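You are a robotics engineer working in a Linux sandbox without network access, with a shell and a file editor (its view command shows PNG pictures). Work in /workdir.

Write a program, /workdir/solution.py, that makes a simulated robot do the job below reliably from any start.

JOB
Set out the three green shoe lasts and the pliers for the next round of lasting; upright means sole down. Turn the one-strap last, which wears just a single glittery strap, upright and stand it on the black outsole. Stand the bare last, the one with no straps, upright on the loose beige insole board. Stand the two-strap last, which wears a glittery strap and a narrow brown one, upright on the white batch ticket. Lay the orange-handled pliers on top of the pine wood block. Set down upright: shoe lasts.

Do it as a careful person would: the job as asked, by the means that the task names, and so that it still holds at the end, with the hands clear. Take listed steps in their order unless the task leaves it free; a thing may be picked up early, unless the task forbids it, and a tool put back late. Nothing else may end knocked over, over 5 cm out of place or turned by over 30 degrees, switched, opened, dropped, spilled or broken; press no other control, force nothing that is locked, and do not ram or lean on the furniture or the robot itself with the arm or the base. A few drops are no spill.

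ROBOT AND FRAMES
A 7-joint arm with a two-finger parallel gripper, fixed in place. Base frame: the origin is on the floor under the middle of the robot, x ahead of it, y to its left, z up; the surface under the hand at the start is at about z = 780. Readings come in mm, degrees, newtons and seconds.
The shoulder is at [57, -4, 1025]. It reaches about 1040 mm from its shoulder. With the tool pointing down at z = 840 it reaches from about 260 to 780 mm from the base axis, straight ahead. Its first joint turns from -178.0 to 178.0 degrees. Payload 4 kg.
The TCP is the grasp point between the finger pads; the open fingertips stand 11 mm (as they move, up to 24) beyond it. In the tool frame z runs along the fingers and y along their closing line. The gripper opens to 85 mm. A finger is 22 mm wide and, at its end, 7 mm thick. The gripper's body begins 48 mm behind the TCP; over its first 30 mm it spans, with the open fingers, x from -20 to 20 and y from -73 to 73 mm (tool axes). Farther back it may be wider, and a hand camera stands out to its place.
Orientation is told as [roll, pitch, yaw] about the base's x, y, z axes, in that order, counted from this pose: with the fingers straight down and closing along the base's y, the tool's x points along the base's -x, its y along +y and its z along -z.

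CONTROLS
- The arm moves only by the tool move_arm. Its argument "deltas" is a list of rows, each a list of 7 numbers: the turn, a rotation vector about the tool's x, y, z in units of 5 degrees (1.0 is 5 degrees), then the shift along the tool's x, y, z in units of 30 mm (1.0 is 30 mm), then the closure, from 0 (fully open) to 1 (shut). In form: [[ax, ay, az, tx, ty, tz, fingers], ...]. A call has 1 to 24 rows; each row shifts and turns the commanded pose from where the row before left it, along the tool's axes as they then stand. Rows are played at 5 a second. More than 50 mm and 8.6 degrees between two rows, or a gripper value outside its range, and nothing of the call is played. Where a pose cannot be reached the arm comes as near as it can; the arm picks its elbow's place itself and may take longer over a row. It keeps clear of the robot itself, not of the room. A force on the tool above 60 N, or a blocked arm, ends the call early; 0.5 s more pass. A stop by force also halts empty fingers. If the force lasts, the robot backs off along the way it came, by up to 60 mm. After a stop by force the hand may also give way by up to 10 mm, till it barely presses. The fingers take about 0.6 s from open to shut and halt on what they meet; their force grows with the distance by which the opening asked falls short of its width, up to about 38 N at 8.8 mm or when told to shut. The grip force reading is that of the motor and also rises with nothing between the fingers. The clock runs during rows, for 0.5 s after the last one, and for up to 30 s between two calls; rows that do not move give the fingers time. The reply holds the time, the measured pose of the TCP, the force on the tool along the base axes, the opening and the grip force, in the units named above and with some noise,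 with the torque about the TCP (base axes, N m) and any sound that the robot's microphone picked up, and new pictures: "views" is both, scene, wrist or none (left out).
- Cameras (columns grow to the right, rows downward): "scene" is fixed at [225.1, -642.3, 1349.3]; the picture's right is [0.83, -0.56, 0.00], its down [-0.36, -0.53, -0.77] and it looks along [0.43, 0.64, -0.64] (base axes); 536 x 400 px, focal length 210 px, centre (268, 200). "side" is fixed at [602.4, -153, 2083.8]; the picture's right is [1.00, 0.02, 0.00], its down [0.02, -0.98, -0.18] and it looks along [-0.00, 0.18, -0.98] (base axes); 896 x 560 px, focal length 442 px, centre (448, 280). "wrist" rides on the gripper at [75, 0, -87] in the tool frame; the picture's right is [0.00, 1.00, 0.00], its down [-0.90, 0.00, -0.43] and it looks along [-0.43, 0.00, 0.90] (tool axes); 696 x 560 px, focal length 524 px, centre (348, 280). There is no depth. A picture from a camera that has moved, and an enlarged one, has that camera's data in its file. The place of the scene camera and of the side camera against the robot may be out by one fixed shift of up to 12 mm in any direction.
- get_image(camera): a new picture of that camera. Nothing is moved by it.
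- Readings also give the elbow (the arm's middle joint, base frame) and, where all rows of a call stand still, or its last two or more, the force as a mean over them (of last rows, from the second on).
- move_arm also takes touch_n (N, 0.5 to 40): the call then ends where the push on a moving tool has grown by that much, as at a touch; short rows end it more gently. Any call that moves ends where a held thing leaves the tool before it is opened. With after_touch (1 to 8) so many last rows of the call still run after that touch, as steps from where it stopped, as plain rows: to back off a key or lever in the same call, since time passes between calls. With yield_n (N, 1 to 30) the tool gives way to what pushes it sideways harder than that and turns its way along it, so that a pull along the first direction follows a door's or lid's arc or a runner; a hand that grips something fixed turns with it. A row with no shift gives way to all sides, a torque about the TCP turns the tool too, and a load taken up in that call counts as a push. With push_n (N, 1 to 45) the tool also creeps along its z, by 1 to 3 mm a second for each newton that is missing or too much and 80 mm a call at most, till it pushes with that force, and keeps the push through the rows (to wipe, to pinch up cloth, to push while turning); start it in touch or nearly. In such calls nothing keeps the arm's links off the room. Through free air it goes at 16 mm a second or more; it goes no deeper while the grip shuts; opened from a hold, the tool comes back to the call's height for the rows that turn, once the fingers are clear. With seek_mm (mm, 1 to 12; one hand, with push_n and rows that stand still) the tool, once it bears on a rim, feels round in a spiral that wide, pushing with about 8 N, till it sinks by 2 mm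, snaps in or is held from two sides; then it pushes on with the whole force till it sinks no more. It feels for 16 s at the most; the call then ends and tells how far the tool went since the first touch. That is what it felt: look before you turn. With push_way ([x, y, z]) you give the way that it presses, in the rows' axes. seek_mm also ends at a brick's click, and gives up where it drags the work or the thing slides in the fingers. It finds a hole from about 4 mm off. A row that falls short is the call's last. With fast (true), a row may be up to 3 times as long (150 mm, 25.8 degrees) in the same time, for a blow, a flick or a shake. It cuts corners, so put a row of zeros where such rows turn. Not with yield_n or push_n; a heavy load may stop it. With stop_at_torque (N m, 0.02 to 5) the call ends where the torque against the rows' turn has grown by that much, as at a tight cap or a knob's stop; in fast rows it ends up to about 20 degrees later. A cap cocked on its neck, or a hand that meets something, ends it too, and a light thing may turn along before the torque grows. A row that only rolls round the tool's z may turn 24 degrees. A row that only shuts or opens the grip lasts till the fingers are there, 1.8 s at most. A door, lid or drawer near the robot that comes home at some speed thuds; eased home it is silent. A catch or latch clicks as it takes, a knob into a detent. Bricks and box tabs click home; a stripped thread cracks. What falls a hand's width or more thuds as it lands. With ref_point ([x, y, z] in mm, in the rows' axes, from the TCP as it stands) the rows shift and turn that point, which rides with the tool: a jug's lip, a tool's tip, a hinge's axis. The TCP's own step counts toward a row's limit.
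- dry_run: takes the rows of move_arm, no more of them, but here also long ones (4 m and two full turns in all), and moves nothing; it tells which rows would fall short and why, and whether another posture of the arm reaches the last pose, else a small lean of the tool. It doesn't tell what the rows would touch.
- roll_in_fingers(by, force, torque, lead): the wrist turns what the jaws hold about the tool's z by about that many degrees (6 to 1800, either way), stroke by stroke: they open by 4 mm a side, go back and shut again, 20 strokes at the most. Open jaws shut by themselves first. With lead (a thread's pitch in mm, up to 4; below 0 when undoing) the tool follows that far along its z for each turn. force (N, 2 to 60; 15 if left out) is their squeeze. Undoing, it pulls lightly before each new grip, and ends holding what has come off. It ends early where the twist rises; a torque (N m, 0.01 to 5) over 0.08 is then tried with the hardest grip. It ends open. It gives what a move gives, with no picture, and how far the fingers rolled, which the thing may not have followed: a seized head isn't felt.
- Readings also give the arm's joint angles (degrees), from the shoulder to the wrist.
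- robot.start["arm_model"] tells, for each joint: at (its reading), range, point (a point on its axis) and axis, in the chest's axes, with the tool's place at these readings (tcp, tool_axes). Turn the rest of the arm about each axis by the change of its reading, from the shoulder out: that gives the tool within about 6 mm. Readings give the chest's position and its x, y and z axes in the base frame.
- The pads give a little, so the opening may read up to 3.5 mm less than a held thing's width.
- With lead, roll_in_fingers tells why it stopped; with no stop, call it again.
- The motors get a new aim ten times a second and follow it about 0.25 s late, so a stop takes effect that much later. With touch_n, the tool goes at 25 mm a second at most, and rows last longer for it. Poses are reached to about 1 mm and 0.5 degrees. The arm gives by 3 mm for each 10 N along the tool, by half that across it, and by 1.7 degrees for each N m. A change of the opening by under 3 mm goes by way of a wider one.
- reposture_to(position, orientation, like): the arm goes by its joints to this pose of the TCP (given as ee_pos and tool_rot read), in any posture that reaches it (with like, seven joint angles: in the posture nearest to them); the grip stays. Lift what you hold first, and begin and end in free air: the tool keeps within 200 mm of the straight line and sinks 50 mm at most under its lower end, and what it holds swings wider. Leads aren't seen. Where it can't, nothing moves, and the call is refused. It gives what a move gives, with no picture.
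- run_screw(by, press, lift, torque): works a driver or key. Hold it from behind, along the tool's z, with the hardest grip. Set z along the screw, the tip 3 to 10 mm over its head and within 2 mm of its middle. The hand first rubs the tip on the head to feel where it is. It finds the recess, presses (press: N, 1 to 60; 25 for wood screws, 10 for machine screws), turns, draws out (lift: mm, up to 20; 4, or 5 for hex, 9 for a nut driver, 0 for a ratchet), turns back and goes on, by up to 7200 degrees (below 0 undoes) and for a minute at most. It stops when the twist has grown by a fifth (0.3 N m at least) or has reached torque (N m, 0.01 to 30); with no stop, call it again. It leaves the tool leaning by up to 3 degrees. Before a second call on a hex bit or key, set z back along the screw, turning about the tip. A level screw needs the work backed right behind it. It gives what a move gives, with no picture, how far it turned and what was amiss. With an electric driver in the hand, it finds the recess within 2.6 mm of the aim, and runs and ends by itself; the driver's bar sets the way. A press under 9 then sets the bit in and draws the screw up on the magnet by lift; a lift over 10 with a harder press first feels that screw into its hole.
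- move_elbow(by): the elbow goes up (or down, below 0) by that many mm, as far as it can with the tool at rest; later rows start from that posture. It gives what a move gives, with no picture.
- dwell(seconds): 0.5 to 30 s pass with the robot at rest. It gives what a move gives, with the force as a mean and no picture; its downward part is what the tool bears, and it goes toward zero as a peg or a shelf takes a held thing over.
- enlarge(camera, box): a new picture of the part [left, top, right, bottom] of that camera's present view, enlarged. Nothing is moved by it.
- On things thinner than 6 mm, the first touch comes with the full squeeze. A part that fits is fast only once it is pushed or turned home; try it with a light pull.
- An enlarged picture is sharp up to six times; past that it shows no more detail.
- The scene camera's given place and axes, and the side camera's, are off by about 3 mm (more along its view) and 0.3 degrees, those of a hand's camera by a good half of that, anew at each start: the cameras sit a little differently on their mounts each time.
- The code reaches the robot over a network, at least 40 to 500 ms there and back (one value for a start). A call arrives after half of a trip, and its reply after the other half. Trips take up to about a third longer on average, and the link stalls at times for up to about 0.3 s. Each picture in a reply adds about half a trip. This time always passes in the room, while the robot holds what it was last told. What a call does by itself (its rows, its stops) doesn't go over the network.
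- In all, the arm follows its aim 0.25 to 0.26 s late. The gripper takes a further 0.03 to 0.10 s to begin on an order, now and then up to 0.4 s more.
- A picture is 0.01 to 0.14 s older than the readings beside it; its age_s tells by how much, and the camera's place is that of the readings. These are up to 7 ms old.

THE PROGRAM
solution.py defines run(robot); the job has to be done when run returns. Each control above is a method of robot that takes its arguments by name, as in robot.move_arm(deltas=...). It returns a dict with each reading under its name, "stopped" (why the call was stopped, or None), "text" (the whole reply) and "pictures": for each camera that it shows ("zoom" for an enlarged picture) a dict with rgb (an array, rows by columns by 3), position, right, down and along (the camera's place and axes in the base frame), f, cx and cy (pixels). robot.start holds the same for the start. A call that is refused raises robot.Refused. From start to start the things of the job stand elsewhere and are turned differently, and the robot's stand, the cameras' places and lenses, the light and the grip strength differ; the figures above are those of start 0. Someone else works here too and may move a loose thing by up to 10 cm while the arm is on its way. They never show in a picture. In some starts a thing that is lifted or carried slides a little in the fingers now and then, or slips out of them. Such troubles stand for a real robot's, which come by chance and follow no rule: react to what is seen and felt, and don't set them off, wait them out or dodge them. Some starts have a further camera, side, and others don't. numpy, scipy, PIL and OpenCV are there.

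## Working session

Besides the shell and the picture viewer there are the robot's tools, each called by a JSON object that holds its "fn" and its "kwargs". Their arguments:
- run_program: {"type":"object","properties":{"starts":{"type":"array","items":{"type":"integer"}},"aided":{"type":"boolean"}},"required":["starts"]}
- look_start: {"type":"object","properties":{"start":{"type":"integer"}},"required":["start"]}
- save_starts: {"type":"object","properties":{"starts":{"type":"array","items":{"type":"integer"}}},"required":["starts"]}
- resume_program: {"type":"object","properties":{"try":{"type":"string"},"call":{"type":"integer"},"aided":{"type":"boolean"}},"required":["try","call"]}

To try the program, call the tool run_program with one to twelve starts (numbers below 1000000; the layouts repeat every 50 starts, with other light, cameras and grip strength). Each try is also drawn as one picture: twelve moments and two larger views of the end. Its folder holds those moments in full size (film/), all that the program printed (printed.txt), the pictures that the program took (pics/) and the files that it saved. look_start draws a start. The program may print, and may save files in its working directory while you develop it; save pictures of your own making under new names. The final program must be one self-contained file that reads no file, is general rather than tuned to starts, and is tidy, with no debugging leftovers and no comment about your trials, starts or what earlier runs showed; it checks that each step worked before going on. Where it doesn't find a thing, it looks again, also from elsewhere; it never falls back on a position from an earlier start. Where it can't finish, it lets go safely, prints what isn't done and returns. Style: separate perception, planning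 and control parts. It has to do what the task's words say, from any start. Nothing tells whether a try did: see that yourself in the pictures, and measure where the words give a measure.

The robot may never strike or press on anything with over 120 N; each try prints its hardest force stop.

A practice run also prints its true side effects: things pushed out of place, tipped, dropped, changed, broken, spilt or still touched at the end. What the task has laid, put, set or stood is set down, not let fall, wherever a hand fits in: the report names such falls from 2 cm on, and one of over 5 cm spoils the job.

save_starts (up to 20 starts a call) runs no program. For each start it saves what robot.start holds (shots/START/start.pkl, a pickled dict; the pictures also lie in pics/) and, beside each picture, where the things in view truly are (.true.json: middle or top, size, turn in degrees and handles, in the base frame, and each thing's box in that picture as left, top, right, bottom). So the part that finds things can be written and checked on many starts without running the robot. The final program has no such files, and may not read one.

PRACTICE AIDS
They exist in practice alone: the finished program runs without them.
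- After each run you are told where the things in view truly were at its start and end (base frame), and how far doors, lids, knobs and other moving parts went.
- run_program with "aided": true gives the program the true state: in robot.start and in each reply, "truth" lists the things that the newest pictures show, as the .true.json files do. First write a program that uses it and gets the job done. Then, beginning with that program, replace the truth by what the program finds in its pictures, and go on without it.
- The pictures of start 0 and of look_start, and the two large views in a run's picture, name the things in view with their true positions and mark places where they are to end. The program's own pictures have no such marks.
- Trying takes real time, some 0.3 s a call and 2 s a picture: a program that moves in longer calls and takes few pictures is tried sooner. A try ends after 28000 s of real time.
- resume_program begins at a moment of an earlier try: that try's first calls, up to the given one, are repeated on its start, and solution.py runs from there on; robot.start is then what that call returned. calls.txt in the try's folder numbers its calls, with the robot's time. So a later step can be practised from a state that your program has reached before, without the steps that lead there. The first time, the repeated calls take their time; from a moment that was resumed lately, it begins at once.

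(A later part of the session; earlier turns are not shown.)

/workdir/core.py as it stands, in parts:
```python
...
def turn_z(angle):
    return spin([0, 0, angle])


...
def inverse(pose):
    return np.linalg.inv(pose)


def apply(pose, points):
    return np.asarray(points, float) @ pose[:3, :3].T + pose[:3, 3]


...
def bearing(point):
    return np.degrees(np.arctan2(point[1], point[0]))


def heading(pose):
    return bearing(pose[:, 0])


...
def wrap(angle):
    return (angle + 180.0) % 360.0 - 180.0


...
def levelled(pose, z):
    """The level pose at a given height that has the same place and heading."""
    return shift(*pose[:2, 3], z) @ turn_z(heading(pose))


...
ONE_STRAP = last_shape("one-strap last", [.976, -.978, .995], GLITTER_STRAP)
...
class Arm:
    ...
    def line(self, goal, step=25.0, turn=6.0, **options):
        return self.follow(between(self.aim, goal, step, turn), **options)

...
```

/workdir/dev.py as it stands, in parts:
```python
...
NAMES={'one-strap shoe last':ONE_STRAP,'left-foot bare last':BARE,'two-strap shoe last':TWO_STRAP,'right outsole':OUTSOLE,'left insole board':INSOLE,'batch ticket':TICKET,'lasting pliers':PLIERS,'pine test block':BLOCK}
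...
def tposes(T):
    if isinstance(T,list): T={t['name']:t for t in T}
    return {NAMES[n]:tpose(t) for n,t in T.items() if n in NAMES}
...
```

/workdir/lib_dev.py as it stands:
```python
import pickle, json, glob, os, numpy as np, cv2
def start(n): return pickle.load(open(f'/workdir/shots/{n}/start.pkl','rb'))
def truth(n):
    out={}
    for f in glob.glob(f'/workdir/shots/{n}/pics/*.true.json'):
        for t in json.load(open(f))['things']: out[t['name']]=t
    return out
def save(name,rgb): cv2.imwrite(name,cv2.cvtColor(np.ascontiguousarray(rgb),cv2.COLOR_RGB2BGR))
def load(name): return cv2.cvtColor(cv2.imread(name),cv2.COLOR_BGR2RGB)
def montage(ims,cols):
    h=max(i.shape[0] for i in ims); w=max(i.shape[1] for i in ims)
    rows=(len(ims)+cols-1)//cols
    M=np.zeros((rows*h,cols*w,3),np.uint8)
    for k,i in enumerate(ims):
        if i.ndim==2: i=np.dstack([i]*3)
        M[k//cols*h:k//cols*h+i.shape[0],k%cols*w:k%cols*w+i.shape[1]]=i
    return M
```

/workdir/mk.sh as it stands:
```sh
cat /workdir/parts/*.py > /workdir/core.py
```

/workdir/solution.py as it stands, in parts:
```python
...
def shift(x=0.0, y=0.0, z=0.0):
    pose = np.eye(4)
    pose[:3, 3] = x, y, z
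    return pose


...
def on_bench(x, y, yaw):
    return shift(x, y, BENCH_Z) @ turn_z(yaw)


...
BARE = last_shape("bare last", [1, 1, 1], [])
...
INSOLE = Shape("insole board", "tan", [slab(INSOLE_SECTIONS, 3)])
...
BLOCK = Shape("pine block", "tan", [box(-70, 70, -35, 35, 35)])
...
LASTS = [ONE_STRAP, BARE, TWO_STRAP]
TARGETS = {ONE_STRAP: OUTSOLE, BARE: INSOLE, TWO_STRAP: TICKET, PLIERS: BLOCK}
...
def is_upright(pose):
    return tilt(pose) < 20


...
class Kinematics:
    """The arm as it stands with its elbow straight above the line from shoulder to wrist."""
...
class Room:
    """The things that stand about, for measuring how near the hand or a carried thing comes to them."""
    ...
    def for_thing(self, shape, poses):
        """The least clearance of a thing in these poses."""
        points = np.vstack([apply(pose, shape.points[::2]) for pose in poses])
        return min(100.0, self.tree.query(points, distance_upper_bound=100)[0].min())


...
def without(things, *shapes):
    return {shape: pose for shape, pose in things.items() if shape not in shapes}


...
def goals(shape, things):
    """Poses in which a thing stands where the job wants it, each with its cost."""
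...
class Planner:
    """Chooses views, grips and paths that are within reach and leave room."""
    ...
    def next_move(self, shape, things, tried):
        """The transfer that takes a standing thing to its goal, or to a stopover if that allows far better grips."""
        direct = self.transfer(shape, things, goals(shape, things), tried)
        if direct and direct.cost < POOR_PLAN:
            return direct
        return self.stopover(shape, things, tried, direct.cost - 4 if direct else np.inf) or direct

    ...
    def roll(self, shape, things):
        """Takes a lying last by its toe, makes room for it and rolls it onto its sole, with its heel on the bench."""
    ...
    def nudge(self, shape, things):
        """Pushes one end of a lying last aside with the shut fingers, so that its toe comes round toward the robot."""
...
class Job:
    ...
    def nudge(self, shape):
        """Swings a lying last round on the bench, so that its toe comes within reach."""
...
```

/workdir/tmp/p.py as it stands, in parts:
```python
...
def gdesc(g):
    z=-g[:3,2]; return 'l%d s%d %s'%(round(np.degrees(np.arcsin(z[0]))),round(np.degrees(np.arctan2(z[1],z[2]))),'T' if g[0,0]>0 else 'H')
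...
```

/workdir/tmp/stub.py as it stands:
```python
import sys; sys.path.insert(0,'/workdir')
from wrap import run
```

{"fn": "run_program", "kwargs": {"starts": [30,31,32,33,34,35,36,37,38,39]}}

```text
start 30: the program ran to its end; ended at 416 s after 147 calls; force stops 0; side effects: none; picture: runs/045_start30/film.png
truly, at the start (base frame, mm): one-strap shoe last middle [660.0, 530.0, 812.0], turned -116.0 degrees; right outsole middle [341.0, 246.0, 782.0], turned 120.0 degrees; left-foot bare last middle [175.0, 833.0, 830.0], turned 162.0 degrees; left insole board middle [52.0, 578.0, 804.0], turned -59.0 degrees; two-strap shoe last middle [373.0, 687.0, 832.0], turned 41.0 degrees; batch ticket middle [472.0, 306.0, 781.0], turned -34.0 degrees; lasting pliers middle [568.0, 130.0, 787.0], turned -138.0 degrees; pine test block middle [858.0, 224.0, 797.0], turned -4.0 degrees; pliers handle middle [580.0, 122.0, 786.0], turned to 1.5 degrees (shut 0.0, open 32.0); air stapler middle [787.0, -70.0, 801.0], turned 144.0 degrees
truly, at the end (base frame, mm): one-strap shoe last middle [338.0, 247.0, 836.0], turned 120.0 degrees; right outsole middle [341.0, 246.0, 782.0], turned 120.0 degrees; left-foot bare last middle [53.0, 578.0, 834.0], turned -60.0 degrees; left insole board middle [52.0, 578.0, 804.0], turned -59.0 degrees; two-strap shoe last middle [462.0, 311.0, 833.0], turned 146.0 degrees; batch ticket middle [463.0, 311.0, 781.0], turned -35.0 degrees; lasting pliers middle [851.0, 224.0, 822.0], turned 176.0 degrees; pine test block middle [858.0, 224.0, 797.0], turned -4.0 degrees; pliers handle middle [853.0, 211.0, 821.0], turned to -0.0 degrees (shut 0.0, open 32.0); air stapler middle [787.0, -70.0, 801.0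], turned 144.0 degrees; safety foot middle [877.0, -11.0, 796.0], slid to -0.0 (shut 0.0, open 5.0); magazine cover middle [829.0, -128.0, 799.0], slid to 0.0 (shut 0.0, open 105.0); air coupler middle [722.0, -167.0, 800.0], turned 144.0 degrees
truly, parts that move: pliers handle turns from 0 (shut) to 32 (open) degrees: 1.5 at the start, -0 to 1.5 on the way, -0 at the end; safety foot slides from 0 (shut) to 5 (open) mm: -0 at the start, -0 to -0 on the way, -0 at the end; magazine cover slides from 0 (shut) to 105 (open) mm: 0 at the start, 0 to 0 on the way, 0 at the end; staple carton flap turns from 0 (shut) to 88 (open) degrees: 86 at the start, 86 to 86 on the way, 86 at the end
Done: the three lasts and the pliers are set out.

start 31: the program ran to its end; ended at 384 s after 132 calls; force stops 0; side effects: none; picture: runs/045_start31/film.png
truly, at the start (base frame, mm): one-strap shoe last middle [842.0, 107.0, 812.0], turned -161.0 degrees; right outsole middle [466.0, 232.0, 782.0], turned -160.0 degrees; left-foot bare last middle [781.0, 479.0, 830.0], turned -3.0 degrees; left insole board middle [476.0, 540.0, 804.0], turned 135.0 degrees; two-strap shoe last middle [743.0, 276.0, 832.0], turned -3.0 degrees; batch ticket middle [551.0, 71.0, 781.0], turned -148.0 degrees; lasting pliers middle [424.0, -143.0, 787.0], turned -107.0 degrees; pine test block middle [830.0, -331.0, 797.0], turned -18.0 degrees
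truly, at the end (base frame, mm): one-strap shoe last middle [467.0, 233.0, 836.0], turned -160.0 degrees; right outsole middle [466.0, 232.0, 782.0], turned -160.0 degrees; left-foot bare last middle [482.0, 540.0, 834.0], turned 135.0 degrees; left insole board middle [476.0, 540.0, 804.0], turned 135.0 degrees; two-strap shoe last middle [563.0, 76.0, 833.0], turned 32.0 degrees; batch ticket middle [552.0, 72.0, 781.0], turned -148.0 degrees; lasting pliers middle [822.0, -327.0, 822.0], turned 162.0 degrees; pine test block middle [830.0, -331.0, 797.0], turned -18.0 degrees; pliers handle middle [822.0, -340.0, 821.0], turned to 0.0 degrees (shut 0.0, open 32.0); safety foot middle [612.0, -428.0, 796.0], slid to -0.0 (shut 0.0, open 5.0); air stapler middle [507.0, -406.0, 801.0], turned 99.0 degrees; stapler trigger middle [536.0, -407.0, 800.0], turned to -0.0 degrees (shut 0.0, open 24.0); magazine cover middle [495.0, -477.0, 799.0], slid to 0.0 (shut 0.0, open 105.0); staple carton middle [505.0, -519.0, 791.0], turned -147.0 degrees; air coupler middle [392.0, -429.0, 800.0], turned 99.0 degrees
truly, parts that move: pliers handle turns from 0 (shut) to 32 (open) degrees: 1.5 at the start, -0 to 1.5 on the way, 0 at the end; stapler trigger turns from 0 (shut) to 24 (open) degrees: -0 at the start, -0 to -0 on the way, -0 at the end; magazine cover slides from 0 (shut) to 105 (open) mm: 0 at the start, 0 to 0 on the way, 0 at the end; safety foot slides from 0 (shut) to 5 (open) mm: -0 at the start, -0 to -0 on the way, -0 at the end; staple carton flap turns from 0 (shut) to 88 (open) degrees: 86 at the start, 86 to 86 on the way, 86 at the end; stand pin turns from 0 (shut) to 360 (open) degrees: 0 at the start, 0 to 0 on the way, 0 at the end
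Done: the three lasts and the pliers are set out.

start 32: the program ran to its end; ended at 523 s after 154 calls; force stops 0; side effects: none; picture: runs/045_start32/film.png
truly, at the start (base frame, mm): one-strap shoe last middle [766.0, 353.0, 812.0], turned -116.0 degrees; right outsole middle [465.0, 195.0, 782.0], turned 137.0 degrees; left-foot bare last middle [349.0, 737.0, 830.0], turned 149.0 degrees; left insole board middle [271.0, 436.0, 804.0], turned 123.0 degrees; two-strap shoe last middle [475.0, 436.0, 832.0], turned 142.0 degrees; batch ticket middle [602.0, 238.0, 781.0], turned -43.0 degrees; lasting pliers middle [734.0, -153.0, 787.0], turned 55.0 degrees; pine test block middle [1047.0, 7.0, 797.0], turned 132.0 degrees
truly, at the end (base frame, mm): one-strap shoe last middle [464.0, 198.0, 836.0], turned 137.0 degrees; right outsole middle [465.0, 195.0, 782.0], turned 137.0 degrees; left-foot bare last middle [274.0, 437.0, 834.0], turned 123.0 degrees; left insole board middle [271.0, 436.0, 804.0], turned 123.0 degrees; two-strap shoe last middle [593.0, 247.0, 833.0], turned 137.0 degrees; batch ticket middle [602.0, 238.0, 781.0], turned -43.0 degrees; lasting pliers middle [1031.0, 10.0, 822.0], turned -169.0 degrees; pine test block middle [1047.0, 7.0, 797.0], turned 132.0 degrees; pliers handle middle [1045.0, -15.0, 821.0], turned to 15.4 degrees (shut 0.0, open 32.0); air stapler middle [894.0, -247.0, 801.0], turned 144.0 degrees; stapler trigger middle [915.0, -227.0, 800.0], turned to -0.0 degrees (shut 0.0, open 24.0); safety foot middle [983.0, -187.0, 796.0], slid to -0.0 (shut 0.0, open 5.0); magazine cover middle [935.0, -305.0, 799.0], slid to 0.0 (shut 0.0, open 105.0); air coupler middle [828.0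, -344.0, 800.0], turned 144.0 degrees; staple carton middle [972.0, -328.0, 791.0], turned -102.0 degrees
truly, parts that move: pliers handle turns from 0 (shut) to 32 (open) degrees: 1.5 at the start, -0 to 15.4 on the way, 15.4 at the end; stapler trigger turns from 0 (shut) to 24 (open) degrees: -0 at the start, -0 to -0 on the way, -0 at the end; magazine cover slides from 0 (shut) to 105 (open) mm: 0 at the start, 0 to 0 on the way, 0 at the end; safety foot slides from 0 (shut) to 5 (open) mm: -0 at the start, -0 to -0 on the way, -0 at the end; staple carton flap turns from 0 (shut) to 88 (open) degrees: 86 at the start, 86 to 86 on the way, 86 at the end
Not done: the pliers on the pine block, as no grip reaches both places.

start 33: the program ran to its end; ended at 438 s after 132 calls; force stops 0; side effects: none; picture: runs/045_start33/film.png
truly, at the start (base frame, mm): one-strap shoe last middle [742.0, -293.0, 812.0], turned -161.0 degrees; right outsole middle [344.0, -203.0, 782.0], turned -9.0 degrees; left-foot bare last middle [700.0, 257.0, 830.0], turned 8.0 degrees; left insole board middle [364.0, 212.0, 804.0], turned -45.0 degrees; two-strap shoe last middle [677.0, -82.0, 832.0], turned -1.0 degrees; batch ticket middle [430.0, -330.0, 781.0], turned 5.0 degrees; lasting pliers middle [432.0, -478.0, 787.0], turned -71.0 degrees; pine test block middle [641.0, -675.0, 797.0], turned -161.0 degrees; pliers handle middle [445.0, -470.0, 786.0], turned to 1.5 degrees (shut 0.0, open 32.0)
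truly, at the end (base frame, mm): one-strap shoe last middle [341.0, -210.0, 836.0], turned -9.0 degrees; right outsole middle [344.0, -203.0, 782.0], turned -9.0 degrees; left-foot bare last middle [368.0, 211.0, 835.0], turned -45.0 degrees; left insole board middle [364.0, 212.0, 804.0], turned -45.0 degrees; two-strap shoe last middle [438.0, -327.0, 833.0], turned 5.0 degrees; batch ticket middle [431.0, -331.0, 781.0], turned 5.0 degrees; lasting pliers middle [611.0, -681.0, 821.0], turned 110.0 degrees; pine test block middle [641.0, -675.0, 797.0], turned -161.0 degrees; pliers handle middle [600.0, -688.0, 821.0], turned to -0.0 degrees (shut 0.0, open 32.0); air stapler middle [407.0, -806.0, 801.0], turned 99.0 degrees; stapler trigger middle [436.0, -807.0, 800.0], turned to -0.0 degrees (shut 0.0, open 24.0); safety foot middle [512.0, -828.0, 796.0], slid to -0.0 (shut 0.0, open 5.0); magazine cover middle [395.0, -877.0, 799.0], slid to 0.0 (shut 0.0, open 105.0); air coupler middle [292.0, -829.0, 800.0], turned 99.0 degrees; staple carton middle [405.0, -919.0, 791.0], turned -147.0 degrees
truly, parts that move: pliers handle turns from 0 (shut) to 32 (open) degrees: 1.5 at the start, -0 to 1.5 on the way, -0 at the end; safety foot slides from 0 (shut) to 5 (open) mm: -0 at the start, -0 to -0 on the way, -0 at the end; magazine cover slides from 0 (shut) to 105 (open) mm: 0 at the start, 0 to 0 on the way, 0 at the end; staple carton flap turns from 0 (shut) to 88 (open) degrees: 86 at the start, 86 to 86 on the way, 86 at the end; stapler trigger turns from 0 (shut) to 24 (open) degrees: -0 at the start, -0 to -0 on the way, -0 at the end
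Done: the three lasts and the pliers are set out.

start 34: the program ran to its end; ended at 405 s after 128 calls; force stops 0; side effects: none; picture: runs/045_start34/film.png
truly, at the start (base frame, mm): one-strap shoe last middle [792.0, -193.0, 812.0], turned -161.0 degrees; right outsole middle [348.0, -135.0, 782.0], turned -85.0 degrees; left-foot bare last middle [742.0, 209.0, 830.0], turned 72.0 degrees; left insole board middle [347.0, 564.0, 804.0], turned 83.0 degrees; two-strap shoe last middle [505.0, 233.0, 832.0], turned 85.0 degrees; batch ticket middle [520.0, -223.0, 781.0], turned -105.0 degrees; lasting pliers middle [455.0, -485.0, 787.0], turned -38.0 degrees; pine test block middle [681.0, -378.0, 797.0], turned -166.0 degrees; pliers handle middle [461.0, -471.0, 786.0], turned to 1.5 degrees (shut 0.0, open 32.0)
truly, at the end (base frame, mm): one-strap shoe last middle [347.0, -134.0, 836.0], turned -86.0 degrees; right outsole middle [348.0, -135.0, 782.0], turned -85.0 degrees; left-foot bare last middle [353.0, 567.0, 835.0], turned 82.0 degrees; left insole board middle [348.0, 566.0, 804.0], turned 83.0 degrees; two-strap shoe last middle [525.0, -214.0, 833.0], turned 75.0 degrees; batch ticket middle [520.0, -223.0, 781.0], turned -105.0 degrees; lasting pliers middle [672.0, -380.0, 822.0], turned -166.0 degrees; pine test block middle [681.0, -378.0, 797.0], turned -166.0 degrees; pliers handle middle [679.0, -392.0, 821.0], turned to -0.0 degrees (shut 0.0, open 32.0)
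truly, parts that move: pliers handle turns from 0 (shut) to 32 (open) degrees: 1.5 at the start, -0 to 1.5 on the way, -0 at the end; power switch turns from 0 (shut) to 90 (open) degrees: 90 at the start, 90 to 90 on the way, 90 at the end; direction switch turns from 0 (shut) to 90 (open) degrees: 0 at the start, 0 to 0 on the way, 0 at the end; stapler trigger turns from 0 (shut) to 24 (open) degrees: -0 at the start, -0 to -0 on the way, -0 at the end; safety foot slides from 0 (shut) to 5 (open) mm: -0 at the start, -0 to -0 on the way, -0 at the end; magazine cover slides from 0 (shut) to 105 (open) mm: 0 at the start, 0 to 0 on the way, 0 at the end; staple carton flap turns from 0 (shut) to 88 (open) degrees: 86 at the start, 86 to 86 on the way, 86 at the end
Done: the three lasts and the pliers are set out.

start 35: the program ran to its end; ended at 493 s after 148 calls; force stops 0; side effects: none; picture: runs/045_start35/film.png
truly, at the start (base frame, mm): one-strap shoe last middle [731.0, 389.0, 812.0], turned -116.0 degrees; right outsole middle [337.0, 279.0, 782.0], turned 85.0 degrees; left-foot bare last middle [395.0, 656.0, 830.0], turned 160.0 degrees; left insole board middle [153.0, 427.0, 804.0], turned -175.0 degrees; two-strap shoe last middle [536.0, 454.0, 832.0], turned 57.0 degrees; batch ticket middle [510.0, 176.0, 781.0], turned -10.0 degrees; lasting pliers middle [589.0, -97.0, 787.0], turned -39.0 degrees; pine test block middle [1022.0, 95.0, 797.0], turned 126.0 degrees
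truly, at the end (base frame, mm): one-strap shoe last middle [340.0, 280.0, 836.0], turned 85.0 degrees; right outsole middle [337.0, 279.0, 782.0], turned 85.0 degrees; left-foot bare last middle [152.0, 430.0, 834.0], turned -176.0 degrees; left insole board middle [152.0, 426.0, 804.0], turned -176.0 degrees; two-strap shoe last middle [522.0, 175.0, 833.0], turned -10.0 degrees; batch ticket middle [512.0, 175.0, 781.0], turned -10.0 degrees; lasting pliers middle [996.0, 116.0, 821.0], turned -168.0 degrees; pine test block middle [1022.0, 95.0, 797.0], turned 126.0 degrees; pliers handle middle [1002.0, 103.0, 821.0], turned to 1.8 degrees (shut 0.0, open 32.0); air stapler middle [858.0, -211.0, 801.0], turned 144.0 degrees; safety foot middle [948.0, -152.0, 796.0], slid to -0.0 (shut 0.0, open 5.0); stapler trigger middle [879.0, -191.0, 800.0], turned to -0.0 degrees (shut 0.0, open 24.0); magazine cover middle [900.0, -270.0, 799.0], slid to 0.0 (shut 0.0, open 105.0)
truly, parts that move: pliers handle turns from 0 (shut) to 32 (open) degrees: 1.5 at the start, -0 to 1.8 on the way, 1.8 at the end; safety foot slides from 0 (shut) to 5 (open) mm: -0 at the start, -0 to -0 on the way, -0 at the end; stapler trigger turns from 0 (shut) to 24 (open) degrees: -0 at the start, -0 to -0 on the way, -0 at the end; magazine cover slides from 0 (shut) to 105 (open) mm: 0 at the start, 0 to 0 on the way, 0 at the end; stand pin turns from 0 (shut) to 360 (open) degrees: 0 at the start, 0 to 0 on the way, 0 at the end; stand wing screw turns from 0 (shut) to 180 (open) degrees: 0 at the start, 0 to 0 on the way, 0 at the end; staple carton flap turns from 0 (shut) to 88 (open) degrees: 86 at the start, 86 to 86 on the way, 86 at the end
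Done: the three lasts and the pliers are set out.

start 36: the program ran to its end; ended at 421 s after 133 calls; force stops 0; side effects: none; picture: runs/045_start36/film.png
truly, at the start (base frame, mm): one-strap shoe last middle [731.0, 389.0, 812.0], turned -116.0 degrees; right outsole middle [409.0, 81.0, 782.0], turned -45.0 degrees; left-foot bare last middle [318.0, 656.0, 830.0], turned 66.0 degrees; left insole board middle [104.0, 474.0, 804.0], turned 148.0 degrees; two-strap shoe last middle [530.0, 435.0, 832.0], turned 56.0 degrees; batch ticket middle [449.0, 227.0, 781.0], turned -63.0 degrees; lasting pliers middle [634.0, -12.0, 787.0], turned -89.0 degrees; pine test block middle [914.0, 30.0, 797.0], turned -63.0 degrees
truly, at the end (base frame, mm): one-strap shoe last middle [409.0, 83.0, 836.0], turned -45.0 degrees; right outsole middle [409.0, 81.0, 782.0], turned -45.0 degrees; left-foot bare last middle [103.0, 476.0, 834.0], turned 147.0 degrees; left insole board middle [102.0, 475.0, 804.0], turned 148.0 degrees; two-strap shoe last middle [454.0, 222.0, 833.0], turned -63.0 degrees; batch ticket middle [450.0, 227.0, 781.0], turned -63.0 degrees; lasting pliers middle [906.0, 37.0, 822.0], turned 163.0 degrees; pine test block middle [914.0, 30.0, 797.0], turned -63.0 degrees; pliers handle middle [905.0, 24.0, 821.0], turned to 0.0 degrees (shut 0.0, open 32.0); air stapler middle [858.0, -211.0, 801.0], turned 144.0 degrees; stapler trigger middle [879.0, -191.0, 800.0], turned to -0.0 degrees (shut 0.0, open 24.0); safety foot middle [948.0, -152.0, 796.0], slid to -0.0 (shut 0.0, open 5.0); magazine cover middle [900.0, -270.0, 799.0], slid to 0.0 (shut 0.0, open 105.0); air coupler middle [793.0, -308.0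, 800.0], turned 144.0 degrees
truly, parts that move: pliers handle turns from 0 (shut) to 32 (open) degrees: 1.5 at the start, -0 to 1.5 on the way, 0 at the end; stapler trigger turns from 0 (shut) to 24 (open) degrees: -0 at the start, -0 to -0 on the way, -0 at the end; safety foot slides from 0 (shut) to 5 (open) mm: -0 at the start, -0 to -0 on the way, -0 at the end; magazine cover slides from 0 (shut) to 105 (open) mm: 0 at the start, 0 to 0 on the way, 0 at the end; staple carton flap turns from 0 (shut) to 88 (open) degrees: 86 at the start, 86 to 86 on the way, 86 at the end
Done: the three lasts and the pliers are set out.

start 37: the program ran to its end; ended at 510 s after 147 calls; force stops 0; side effects: none; picture: runs/045_start37/film.png
truly, at the start (base frame, mm): one-strap shoe last middle [766.0, 424.0, 812.0], turned -116.0 degrees; right outsole middle [410.0, 154.0, 782.0], turned -55.0 degrees; left-foot bare last middle [419.0, 705.0, 830.0], turned 130.0 degrees; left insole board middle [28.0, 644.0, 804.0], turned -171.0 degrees; two-strap shoe last middle [619.0, 528.0, 832.0], turned 47.0 degrees; batch ticket middle [484.0, 270.0, 781.0], turned 47.0 degrees; lasting pliers middle [757.0, 6.0, 787.0], turned 3.0 degrees; pine test block middle [882.0, 237.0, 797.0], turned -10.0 degrees; pliers handle middle [753.0, 20.0, 786.0], turned to 1.5 degrees (shut 0.0, open 32.0)
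truly, at the end (base frame, mm): one-strap shoe last middle [409.0, 156.0, 836.0], turned -54.0 degrees; right outsole middle [410.0, 154.0, 782.0], turned -55.0 degrees; left-foot bare last middle [26.0, 647.0, 834.0], turned -172.0 degrees; left insole board middle [24.0, 643.0, 804.0], turned -170.0 degrees; two-strap shoe last middle [482.0, 272.0, 833.0], turned -12.0 degrees; batch ticket middle [497.0, 270.0, 781.0], turned 49.0 degrees; lasting pliers middle [873.0, 238.0, 822.0], turned 171.0 degrees; pine test block middle [882.0, 237.0, 797.0], turned -10.0 degrees; pliers handle middle [875.0, 225.0, 821.0], turned to 0.0 degrees (shut 0.0, open 32.0)
truly, parts that move: pliers handle turns from 0 (shut) to 32 (open) degrees: 1.5 at the start, -0 to 1.5 on the way, 0 at the end; power switch turns from 0 (shut) to 90 (open) degrees: 90 at the start, 90 to 90 on the way, 90 at the end; stapler trigger turns from 0 (shut) to 24 (open) degrees: -0 at the start, -0 to -0 on the way, -0 at the end; safety foot slides from 0 (shut) to 5 (open) mm: -0 at the start, -0 to -0 on the way, -0 at the end; magazine cover slides from 0 (shut) to 105 (open) mm: 0 at the start, 0 to 0 on the way, 0 at the end; staple carton flap turns from 0 (shut) to 88 (open) degrees: 86 at the start, 86 to 86 on the way, 86 at the end
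Done: the three lasts and the pliers are set out.

start 38: the program ran to its end; ended at 480 s after 139 calls; force stops 0; side effects: none; picture: runs/045_start38/film.png
truly, at the start (base frame, mm): one-strap shoe last middle [792.0, -193.0, 812.0], turned -161.0 degrees; right outsole middle [354.0, -136.0, 782.0], turned -74.0 degrees; left-foot bare last middle [709.0, 417.0, 830.0], turned 82.0 degrees; left insole board middle [468.0, 542.0, 804.0], turned 59.0 degrees; two-strap shoe last middle [754.0, 26.0, 832.0], turned 14.0 degrees; batch ticket middle [516.0, -211.0, 781.0], turned -80.0 degrees; lasting pliers middle [395.0, -385.0, 787.0], turned -24.0 degrees; pine test block middle [813.0, -550.0, 797.0], turned -77.0 degrees; pliers handle middle [398.0, -371.0, 786.0], turned to 1.5 degrees (shut 0.0, open 32.0)
truly, at the end (base frame, mm): one-strap shoe last middle [357.0, -133.0, 836.0], turned -74.0 degrees; right outsole middle [354.0, -136.0, 782.0], turned -74.0 degrees; left-foot bare last middle [468.0, 543.0, 834.0], turned 58.0 degrees; left insole board middle [469.0, 545.0, 804.0], turned 59.0 degrees; two-strap shoe last middle [518.0, -217.0, 833.0], turned -81.0 degrees; batch ticket middle [517.0, -212.0, 781.0], turned -80.0 degrees; lasting pliers middle [804.0, -542.0, 822.0], turned 149.0 degrees; pine test block middle [813.0, -550.0, 797.0], turned -77.0 degrees; pliers handle middle [801.0, -555.0, 821.0], turned to 0.0 degrees (shut 0.0, open 32.0); air stapler middle [457.0, -706.0, 801.0], turned 99.0 degrees; medium heel band middle [980.0, -387.0, 804.0]
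truly, parts that move: pliers handle turns from 0 (shut) to 32 (open) degrees: 1.5 at the start, -0 to 1.5 on the way, 0 at the end; power switch turns from 0 (shut) to 90 (open) degrees: 90 at the start, 90 to 90 on the way, 90 at the end; direction switch turns from 0 (shut) to 90 (open) degrees: 0 at the start, 0 to 0 on the way, 0 at the end; magazine cover slides from 0 (shut) to 105 (open) mm: 0 at the start, 0 to 0 on the way, 0 at the end; stand pin turns from 0 (shut) to 360 (open) degrees: 0 at the start, 0 to 0 on the way, 0 at the end
Done: the three lasts and the pliers are set out.

start 39: the program ran to its end; ended at 375 s after 112 calls; force stops 0; side effects: none; picture: runs/045_start39/film.png
truly, at the start (base frame, mm): one-strap shoe last middle [660.0, 530.0, 812.0], turned -116.0 degrees; right outsole middle [305.0, 287.0, 782.0], turned 142.0 degrees; left-foot bare last middle [153.0, 835.0, 830.0], turned 175.0 degrees; left insole board middle [130.0, 514.0, 804.0], turned -78.0 degrees; two-strap shoe last middle [385.0, 591.0, 832.0], turned 123.0 degrees; batch ticket middle [498.0, 279.0, 781.0], turned -56.0 degrees; lasting pliers middle [534.0, 125.0, 787.0], turned -148.0 degrees; pine test block middle [824.0, 393.0, 797.0], turned 71.0 degrees
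truly, at the end (base frame, mm): one-strap shoe last middle [299.0, 285.0, 836.0], turned 140.0 degrees; right outsole middle [305.0, 287.0, 782.0], turned 142.0 degrees; left-foot bare last middle [153.0, 835.0, 830.0], turned 175.0 degrees; left insole board middle [130.0, 514.0, 804.0], turned -78.0 degrees; two-strap shoe last middle [490.0, 290.0, 833.0], turned 124.0 degrees; batch ticket middle [497.0, 279.0, 781.0], turned -56.0 degrees; lasting pliers middle [818.0, 385.0, 822.0], turned -123.0 degrees; pine test block middle [824.0, 393.0, 797.0], turned 71.0 degrees; pliers handle middle [831.0, 381.0, 821.0], turned to 0.0 degrees (shut 0.0, open 32.0); medium heel band middle [931.0, 526.0, 804.0]
truly, parts that move: pliers handle turns from 0 (shut) to 32 (open) degrees: 1.5 at the start, -0 to 1.5 on the way, 0 at the end; stapler trigger turns from 0 (shut) to 24 (open) degrees: -0 at the start, -0 to -0 on the way, -0 at the end; safety foot slides from 0 (shut) to 5 (open) mm: -0 at the start, -0 to -0 on the way, -0 at the end; magazine cover slides from 0 (shut) to 105 (open) mm: 0 at the start, 0 to 0 on the way, 0 at the end; stand pin turns from 0 (shut) to 360 (open) degrees: 0 at the start, 0 to 0 on the way, 0 at the end
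Not done: the bare last on the insole board, as no grip reaches both places.
```

View /workdir/runs/045_start32/film.png

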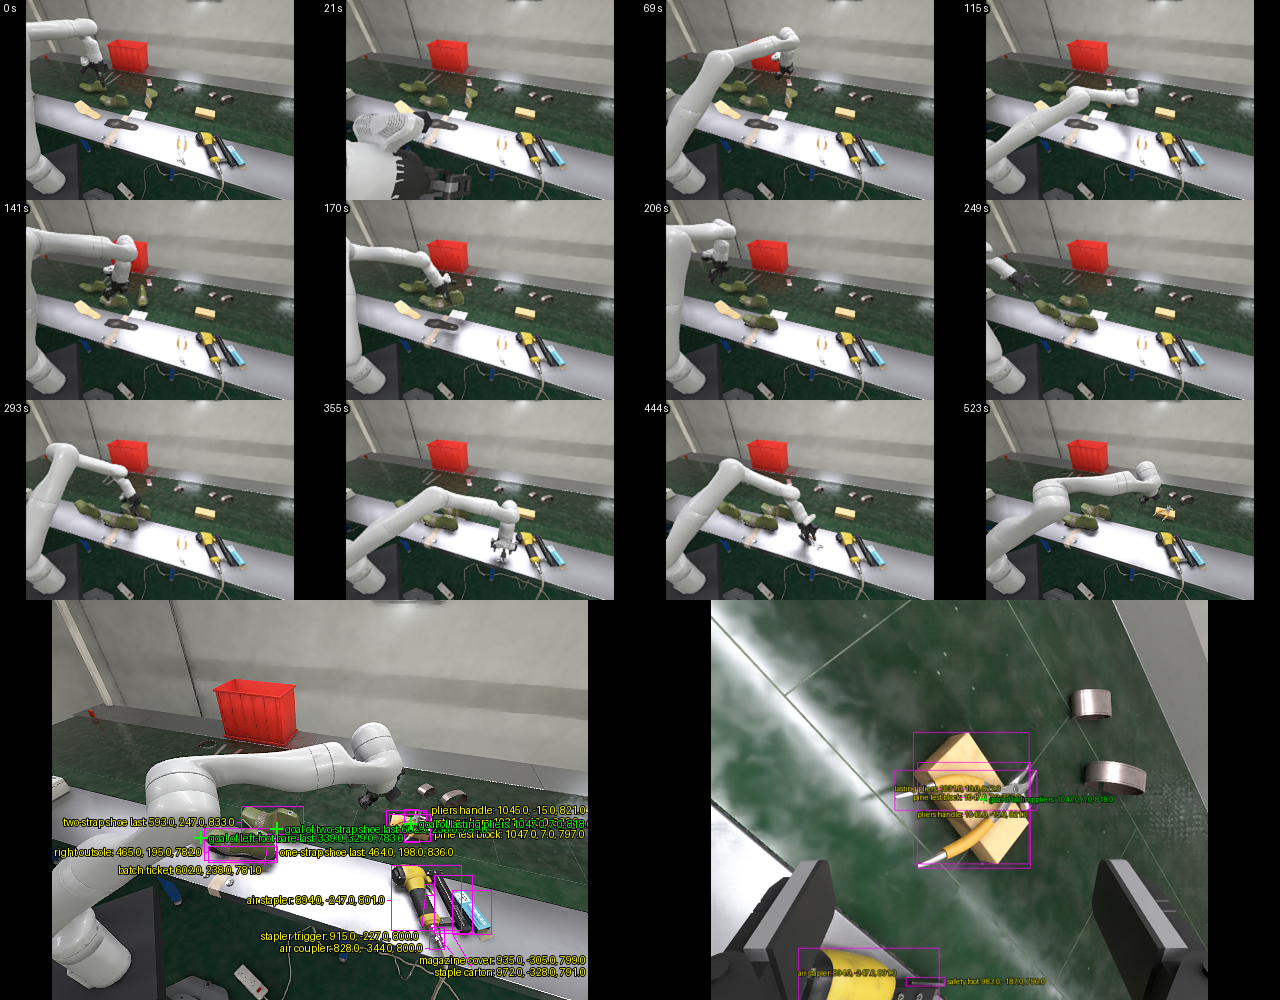

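View /workdir/runs/045_start39/film.png

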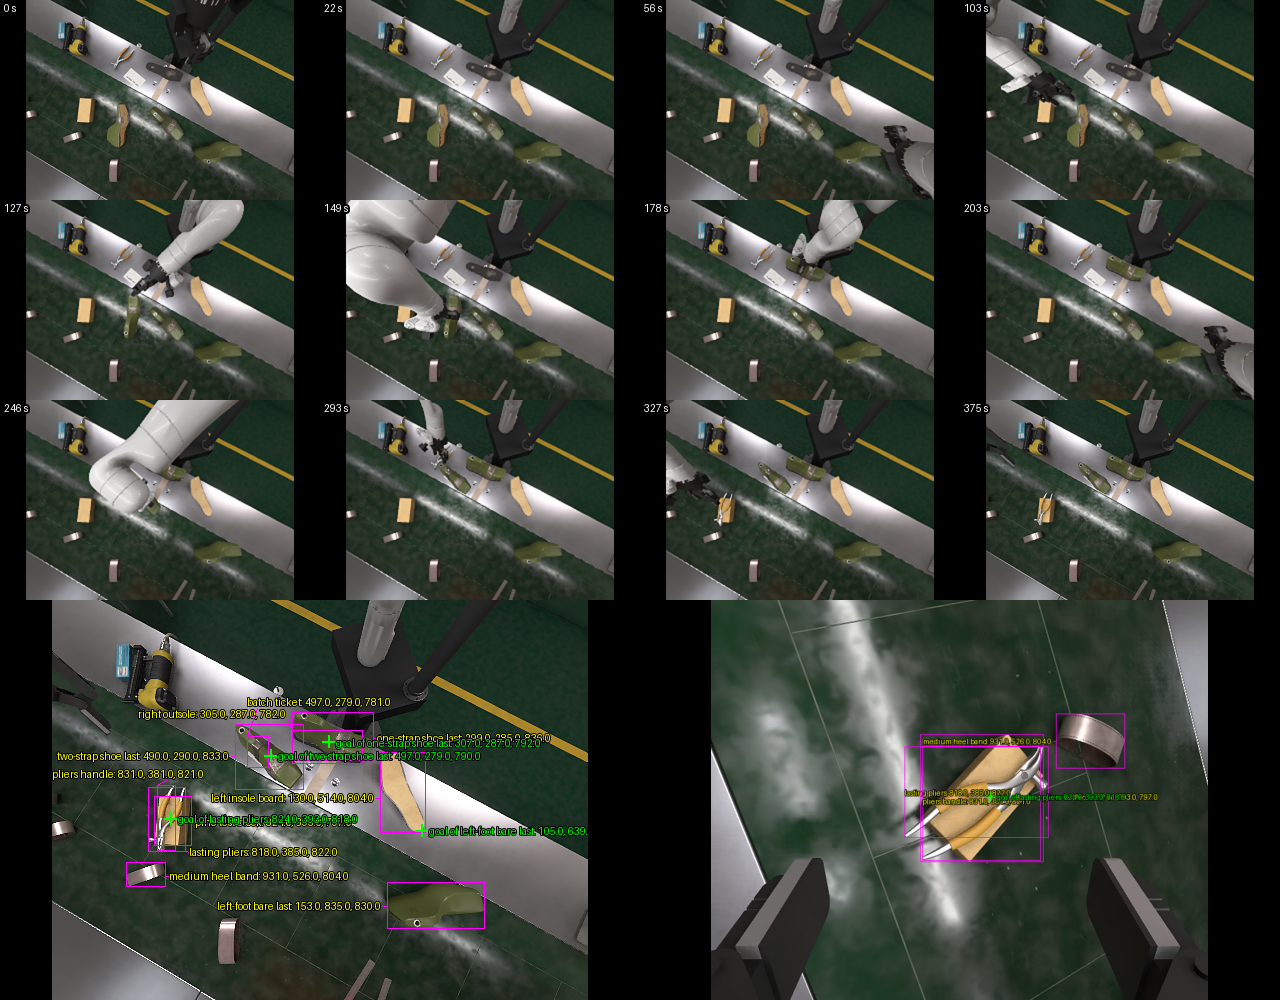

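{"fn": "save_starts", "kwargs": {"starts": [30,31,32,33,34,35,36,37,38,39]}}

```text
shots/30: start.pkl, pics/000_scene.true.json, pics/000_wrist.true.json, pics/000_side.true.json
shots/31: start.pkl, pics/000_scene.true.json, pics/000_wrist.true.json, pics/000_side.true.json
shots/32: start.pkl, pics/000_scene.true.json, pics/000_wrist.true.json, pics/000_side.true.json
shots/33: start.pkl, pics/000_scene.true.json, pics/000_wrist.true.json, pics/000_side.true.json
shots/34: start.pkl, pics/000_scene.true.json, pics/000_wrist.true.json, pics/000_side.true.json
shots/35: start.pkl, pics/000_scene.true.json, pics/000_wrist.true.json, pics/000_side.true.json
shots/36: start.pkl, pics/000_scene.true.json, pics/000_wrist.true.json, pics/000_side.true.json
shots/37: start.pkl, pics/000_scene.true.json, pics/000_wrist.true.json, pics/000_side.true.json
shots/38: start.pkl, pics/000_scene.true.json, pics/000_wrist.true.json, pics/000_side.true.json
shots/39: start.pkl, pics/000_scene.true.json, pics/000_wrist.true.json, pics/000_side.true.json
```

```bash
cd /workdir && cat dev.py | head -50; cat data.py | head -30; ls runs/045_start32/pics | tail -12
```

```text
import sys; sys.path.insert(0,'/workdir')
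from core import *
from lib_dev import start,truth,save,load,montage,pickle,glob,json,os
np.set_printoptions(precision=1,suppress=True,linewidth=170)
NAMES={'one-strap shoe last':ONE_STRAP,'left-foot bare last':BARE,'two-strap shoe last':TWO_STRAP,'right outsole':OUTSOLE,'left insole board':INSOLE,'batch ticket':TICKET,'lasting pliers':PLIERS,'pine test block':BLOCK}
def tpose(t):
    sh=NAMES[t['name']]; c=np.array(t['centre'],float)
    st=sh.stances[1] if t['tilt']>60 and sh in LASTS else np.eye(4)
    R=turn_z(t['yaw'])@st; mid=apply(R,[0,0,t['size'][2]/2])
    P=shift(*(c-mid))@R
    if t['tilt']>60 or abs(P[2,3]-780)<1.6: P[2,3]=780+st[2,3]
    return P
def tposes(T):
    if isinstance(T,list): T={t['name']:t for t in T}
    return {NAMES[n]:tpose(t) for n,t in T.items() if n in NAMES}
def views(pat='runs/0*/views.pkl'):
    for f in sorted(glob.glob('/workdir/'+pat)):
        log,T=pickle.load(open(f,'rb')); yield f.split('/')[-2],log,T
def proj(pic,P):
    d=np.asarray(P,float)-pic['position']; z=d@pic['along']
    return np.stack([pic['cx']+pic['f']*(d@pic['right'])/z,pic['cy']+pic['f']*(d@pic['down'])/z],-1)-.5
from lib_dev import *
def views(pat='runs/0*/views.pkl'):
    for f in sorted(glob.glob(pat)):
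        log,T=pickle.load(open(f,'rb')); yield f.split('/')[1],log,T
157_wrist.json
157_wrist.png
176_wrist.json
176_wrist.png
178_wrist.json
178_wrist.png
181_wrist.json
181_wrist.png
183_wrist.json
183_wrist.png
185_wrist.json
185_wrist.png
```

```bash
cd /workdir && grep -n "def truth" -A12 lib_dev.py | head -30; cat > tmp/lay.py <<'E'
from dev import *
L={}
for n in range(40):
    P=tposes(truth(n))
    if len(P)==8: L[n]=P
print(len(L),[n for n in range(40) if n not in L])
from collections import Counter
print(Counter((int(P[ONE_STRAP][0,3]),int(P[ONE_STRAP][1,3]),int(heading(P[ONE_STRAP]))) for P in L.values()))
for sh in NAMES.values():
    r=sorted((int(np.hypot(*(P[sh][:2,3]-[57,0]))),int(wrap(heading(P[sh])-bearing(P[sh][:3,3]-[57,0,0])))) for P in L.values())
    print(sh.name,r[:2],r[-9:])
import cv2
im=np.zeros((700,1100,3),np.uint8); cols=[(0,255,0),(255,255,0),(0,160,255),(160,160,160),(255,200,120),(255,255,255),(255,90,0),(255,0,255)]
f=lambda p:(int(550+p[1]*.6),int(130+p[0]*.6))
for P in L.values():
    B=inverse(levelled(P[ONE_STRAP],0)@turn_z(-26))
    cv2.circle(im,f(apply(B,[0,0,0])),6,(255,0,0),-1)
    for (sh,c) in zip(NAMES.values(),cols):
        a,b=apply(B@P[sh],[[0,0,0],[50,0,0]]); cv2.circle(im,f(a),3,c,-1); cv2.line(im,f(a),f(b),c,1)
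save('tmp/m.png',im)
E
./py tmp/lay.py
```

```text
3:def truth(n):
4-    out={}
5-    for f in glob.glob(f'/workdir/shots/{n}/pics/*.true.json'):
6-        for t in json.load(open(f))['things']: out[t['name']]=t
7-    return out
8-def save(name,rgb): cv2.imwrite(name,cv2.cvtColor(np.ascontiguousarray(rgb),cv2.COLOR_RGB2BGR))
9-def load(name): return cv2.cvtColor(cv2.imread(name),cv2.COLOR_BGR2RGB)
10-def montage(ims,cols):
11-    h=max(i.shape[0] for i in ims); w=max(i.shape[1] for i in ims)
12-    rows=(len(ims)+cols-1)//cols
13-    M=np.zeros((rows*h,cols*w,3),np.uint8)
14-    for k,i in enumerate(ims):
15-        if i.ndim==2: i=np.dstack([i]*3)
40 []
Counter({(686, 412, -116): 9, (651, 447, -116): 6, (615, 553, -116): 4, (826, 54, -161): 3, (721, 376, -116): 3, (826, 154, -161): 3, (726, -245, -161): 2, (721, 447, -116): 2, (776, -145, -161): 2, (826, -45, -161): 1, (776, -195, -161): 1, (624, -545, 154): 1, (694, -474, 154): 1, (686, 411, -116): 1, (686, 482, -116): 1})
one-strap last [(713, -140), (713, -140)] [(786, -162), (786, -160), (786, -160), (786, -160), (786, -160), (792, -153), (794, -169), (801, -149), (801, -149)]
bare last [(510, -174), (597, 70)] [(818, 0), (818, 42), (840, 91), (841, 80), (842, -50), (845, 30), (868, -36), (881, -49), (896, -28)]
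two-strap last [(414, -97), (491, 136)] [(756, -24), (764, -11), (771, 3), (772, -35), (775, -6), (779, -6), (780, -11), (786, 72), (790, 17)]
outsole [(320, -60), (326, -49)] [(395, 40), (396, 36), (404, -61), (416, -66), (428, -30), (438, -156), (452, 111), (470, 170), (490, -31)]
insole board [(367, -127), (373, -79)] [(680, 6), (683, 82), (735, -157), (758, 49), (773, -47), (793, 12), (869, -27), (870, -14), (935, -11)]
batch ticket [(420, 125), (445, -161)] [(534, -67), (540, -62), (551, -81), (554, -63), (554, -63), (554, -63), (554, -63), (554, -63), (594, -66)]
pliers [(391, -106), (393, -85)] [(632, 79), (635, 26), (641, -99), (648, 85), (648, 148), (672, 128), (675, -50), (694, 67), (700, 2)]
pine block [(622, -72), (647, -140)] [(861, 68), (862, -107), (864, -69), (892, -111), (913, -115), (934, -40), (969, 120), (976, -4), (990, 131)]
```

View /workdir/tmp/m.png

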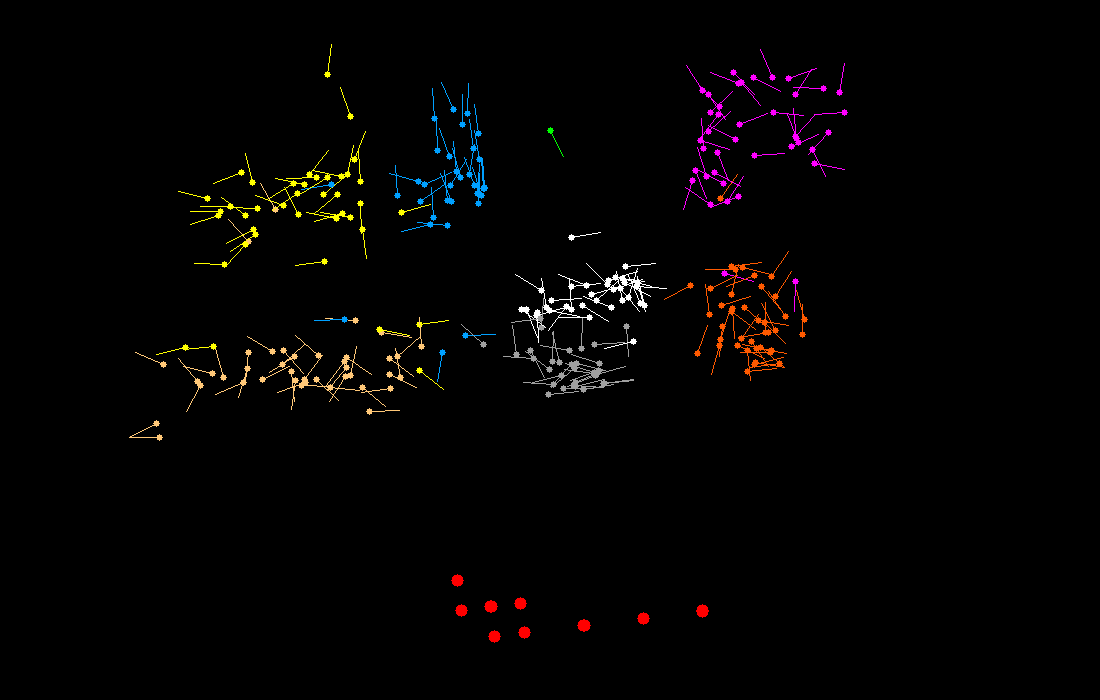

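```bash
cd /workdir && cp tmp/stub.py solution.py && sh mk.sh && cat > tmp/mc.py <<'E'
# planning on jittered layouts
from tmp.p import *
cv2.setNumThreads(1)
def layout(k):
    rng=np.random.default_rng(k); n=k%40; P=tposes(truth(n))
    for sh in list(P):
        if sh is ONE_STRAP: continue
        for _ in range(30):
            Q=on_bench(*(P[sh][:2,3]+rng.uniform(-35,35,2)),rng.uniform(-180,180))
            if Room(without(P,sh)).for_thing(sh,[Q,shift(z=15)@Q])>22 and np.hypot(*(Q[:2,3]-[57,0]))<{BLOCK:1005,INSOLE:945,BARE:905}.get(sh,800): P[sh]=Q; break
    return n,P
def ra(P): return 'r%d a%d'%(np.hypot(*(P[:2,3]-[57,0])),wrap(heading(P)-bearing(P[:3,3]-[57,0,0])))
def sim(k):
    n,P=layout(k); pl=Planner(Kinematics(start(n))); s=''; t0=time.time()
    for sh in TARGETS:
        ev=''; p0=P[sh]
        for _ in range(6):
            if not is_upright(P[sh]): r=pl.roll(sh,P)
            else:
                t=pl.next_move(sh,P,[])
                if t:
                    done=any(np.allclose(t.goal,g) for _,g in goals(sh,P)); P[sh]=t.goal
                    if t.cost>=14: ev+=' %sc%d %s'%('' if done else 'via ',t.cost,gdesc(t.grip.pose))
                    if done: break
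                    continue
                r=None
            if r is None:
                r=pl.nudge(sh,P) if sh in LASTS and (NUDGE or not is_upright(P[sh])) else None
                ev+=' nudge' if r else ' NONE'
                if r is None: P[sh]=goals(sh,P)[0][1]; break
            P[sh]=r.end
        else: ev+=' LOOP'; P[sh]=goals(sh,P)[0][1]
        if ev: s+=' |%s %s->%s%s'%(sh.name[:3],ra(p0),ra(P[TARGETS[sh]]),ev)
    return s and '%d%s %ds'%(k,s,time.time()-t0)
NUDGE=len(sys.argv)>2
if __name__=='__main__':
  with Pool(2) as p:
    for s in p.imap(sim,eval(sys.argv[1])):
        if s: print(s,flush=True)
E
echo ok
```

```text
ok
```

{"fn": "run_program", "kwargs": {"starts": [32], "aided": true}}

```text
start 32: the program ran to its end; ended at 564 s after 161 calls; force stops 0; side effects: none; picture: runs/047_start32/film.png
truly, at the start (base frame, mm): one-strap shoe last middle [766.0, 353.0, 812.0], turned -116.0 degrees; right outsole middle [465.0, 195.0, 782.0], turned 137.0 degrees; left-foot bare last middle [349.0, 737.0, 830.0], turned 149.0 degrees; left insole board middle [271.0, 436.0, 804.0], turned 123.0 degrees; two-strap shoe last middle [475.0, 436.0, 832.0], turned 142.0 degrees; batch ticket middle [602.0, 238.0, 781.0], turned -43.0 degrees; lasting pliers middle [734.0, -153.0, 787.0], turned 55.0 degrees; pine test block middle [1047.0, 7.0, 797.0], turned 132.0 degrees
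truly, at the end (base frame, mm): one-strap shoe last middle [467.0, 196.0, 836.0], turned 138.0 degrees; right outsole middle [465.0, 195.0, 782.0], turned 137.0 degrees; left-foot bare last middle [277.0, 441.0, 834.0], turned 123.0 degrees; left insole board middle [270.0, 437.0, 804.0], turned 124.0 degrees; two-strap shoe last middle [593.0, 248.0, 833.0], turned 137.0 degrees; batch ticket middle [602.0, 238.0, 781.0], turned -43.0 degrees; lasting pliers middle [1016.0, 27.0, 822.0], turned 178.0 degrees; pine test block middle [1047.0, 7.0, 797.0], turned 132.0 degrees; pliers handle middle [1019.0, 14.0, 821.0], turned to 0.0 degrees (shut 0.0, open 32.0); air stapler middle [894.0, -247.0, 801.0], turned 144.0 degrees; stapler trigger middle [915.0, -227.0, 800.0], turned to -0.0 degrees (shut 0.0, open 24.0); safety foot middle [983.0, -187.0, 796.0], slid to -0.0 (shut 0.0, open 5.0); magazine cover middle [935.0, -305.0, 799.0], slid to 0.0 (shut 0.0, open 105.0); air coupler middle [828.0, -344.0, 800.0], turned 144.0 degrees; staple carton middle [972.0, -328.0, 791.0], turned -102.0 degrees
truly, parts that move: pliers handle turns from 0 (shut) to 32 (open) degrees: 1.5 at the start, -0 to 1.5 on the way, 0 at the end; stapler trigger turns from 0 (shut) to 24 (open) degrees: -0 at the start, -0 to -0 on the way, -0 at the end; magazine cover slides from 0 (shut) to 105 (open) mm: 0 at the start, 0 to 0 on the way, 0 at the end; safety foot slides from 0 (shut) to 5 (open) mm: -0 at the start, -0 to -0 on the way, -0 at the end; staple carton flap turns from 0 (shut) to 88 (open) degrees: 86 at the start, 86 to 86 on the way, 86 at the end
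Done: the three lasts and the pliers are set out.
```

```bash
cd /workdir && tail -22 runs/046_start32/log.txt | cut -c1-170; (./py tmp/mc.py 'range(240)' > tmp/mc0.txt 2>&1; echo finished >> tmp/mc0.txt) & sleep 570; cat /workdir/tmp/mc0.txt
```

```text
3 |one r752 a-149->r344 a94 nudge 21s
5 |one r745 a-145->r341 a-119 nudge 21s
7 |bar r874 a75->r603 a16 NONE 17s
10 |one r752 a-149->r440 a103 NONE 47s
13 |one r786 a-162->r404 a142 c24 l12 s14 H 61s
20 |bar r871 a114->r648 a-103 via c15 l40 s20 H 9s
28 |bar r882 a-64->r574 a77 c39 l-35 s-20 T 37stail: cannot open 'runs/046_start32/log.txt' for reading: No such file or directory
```

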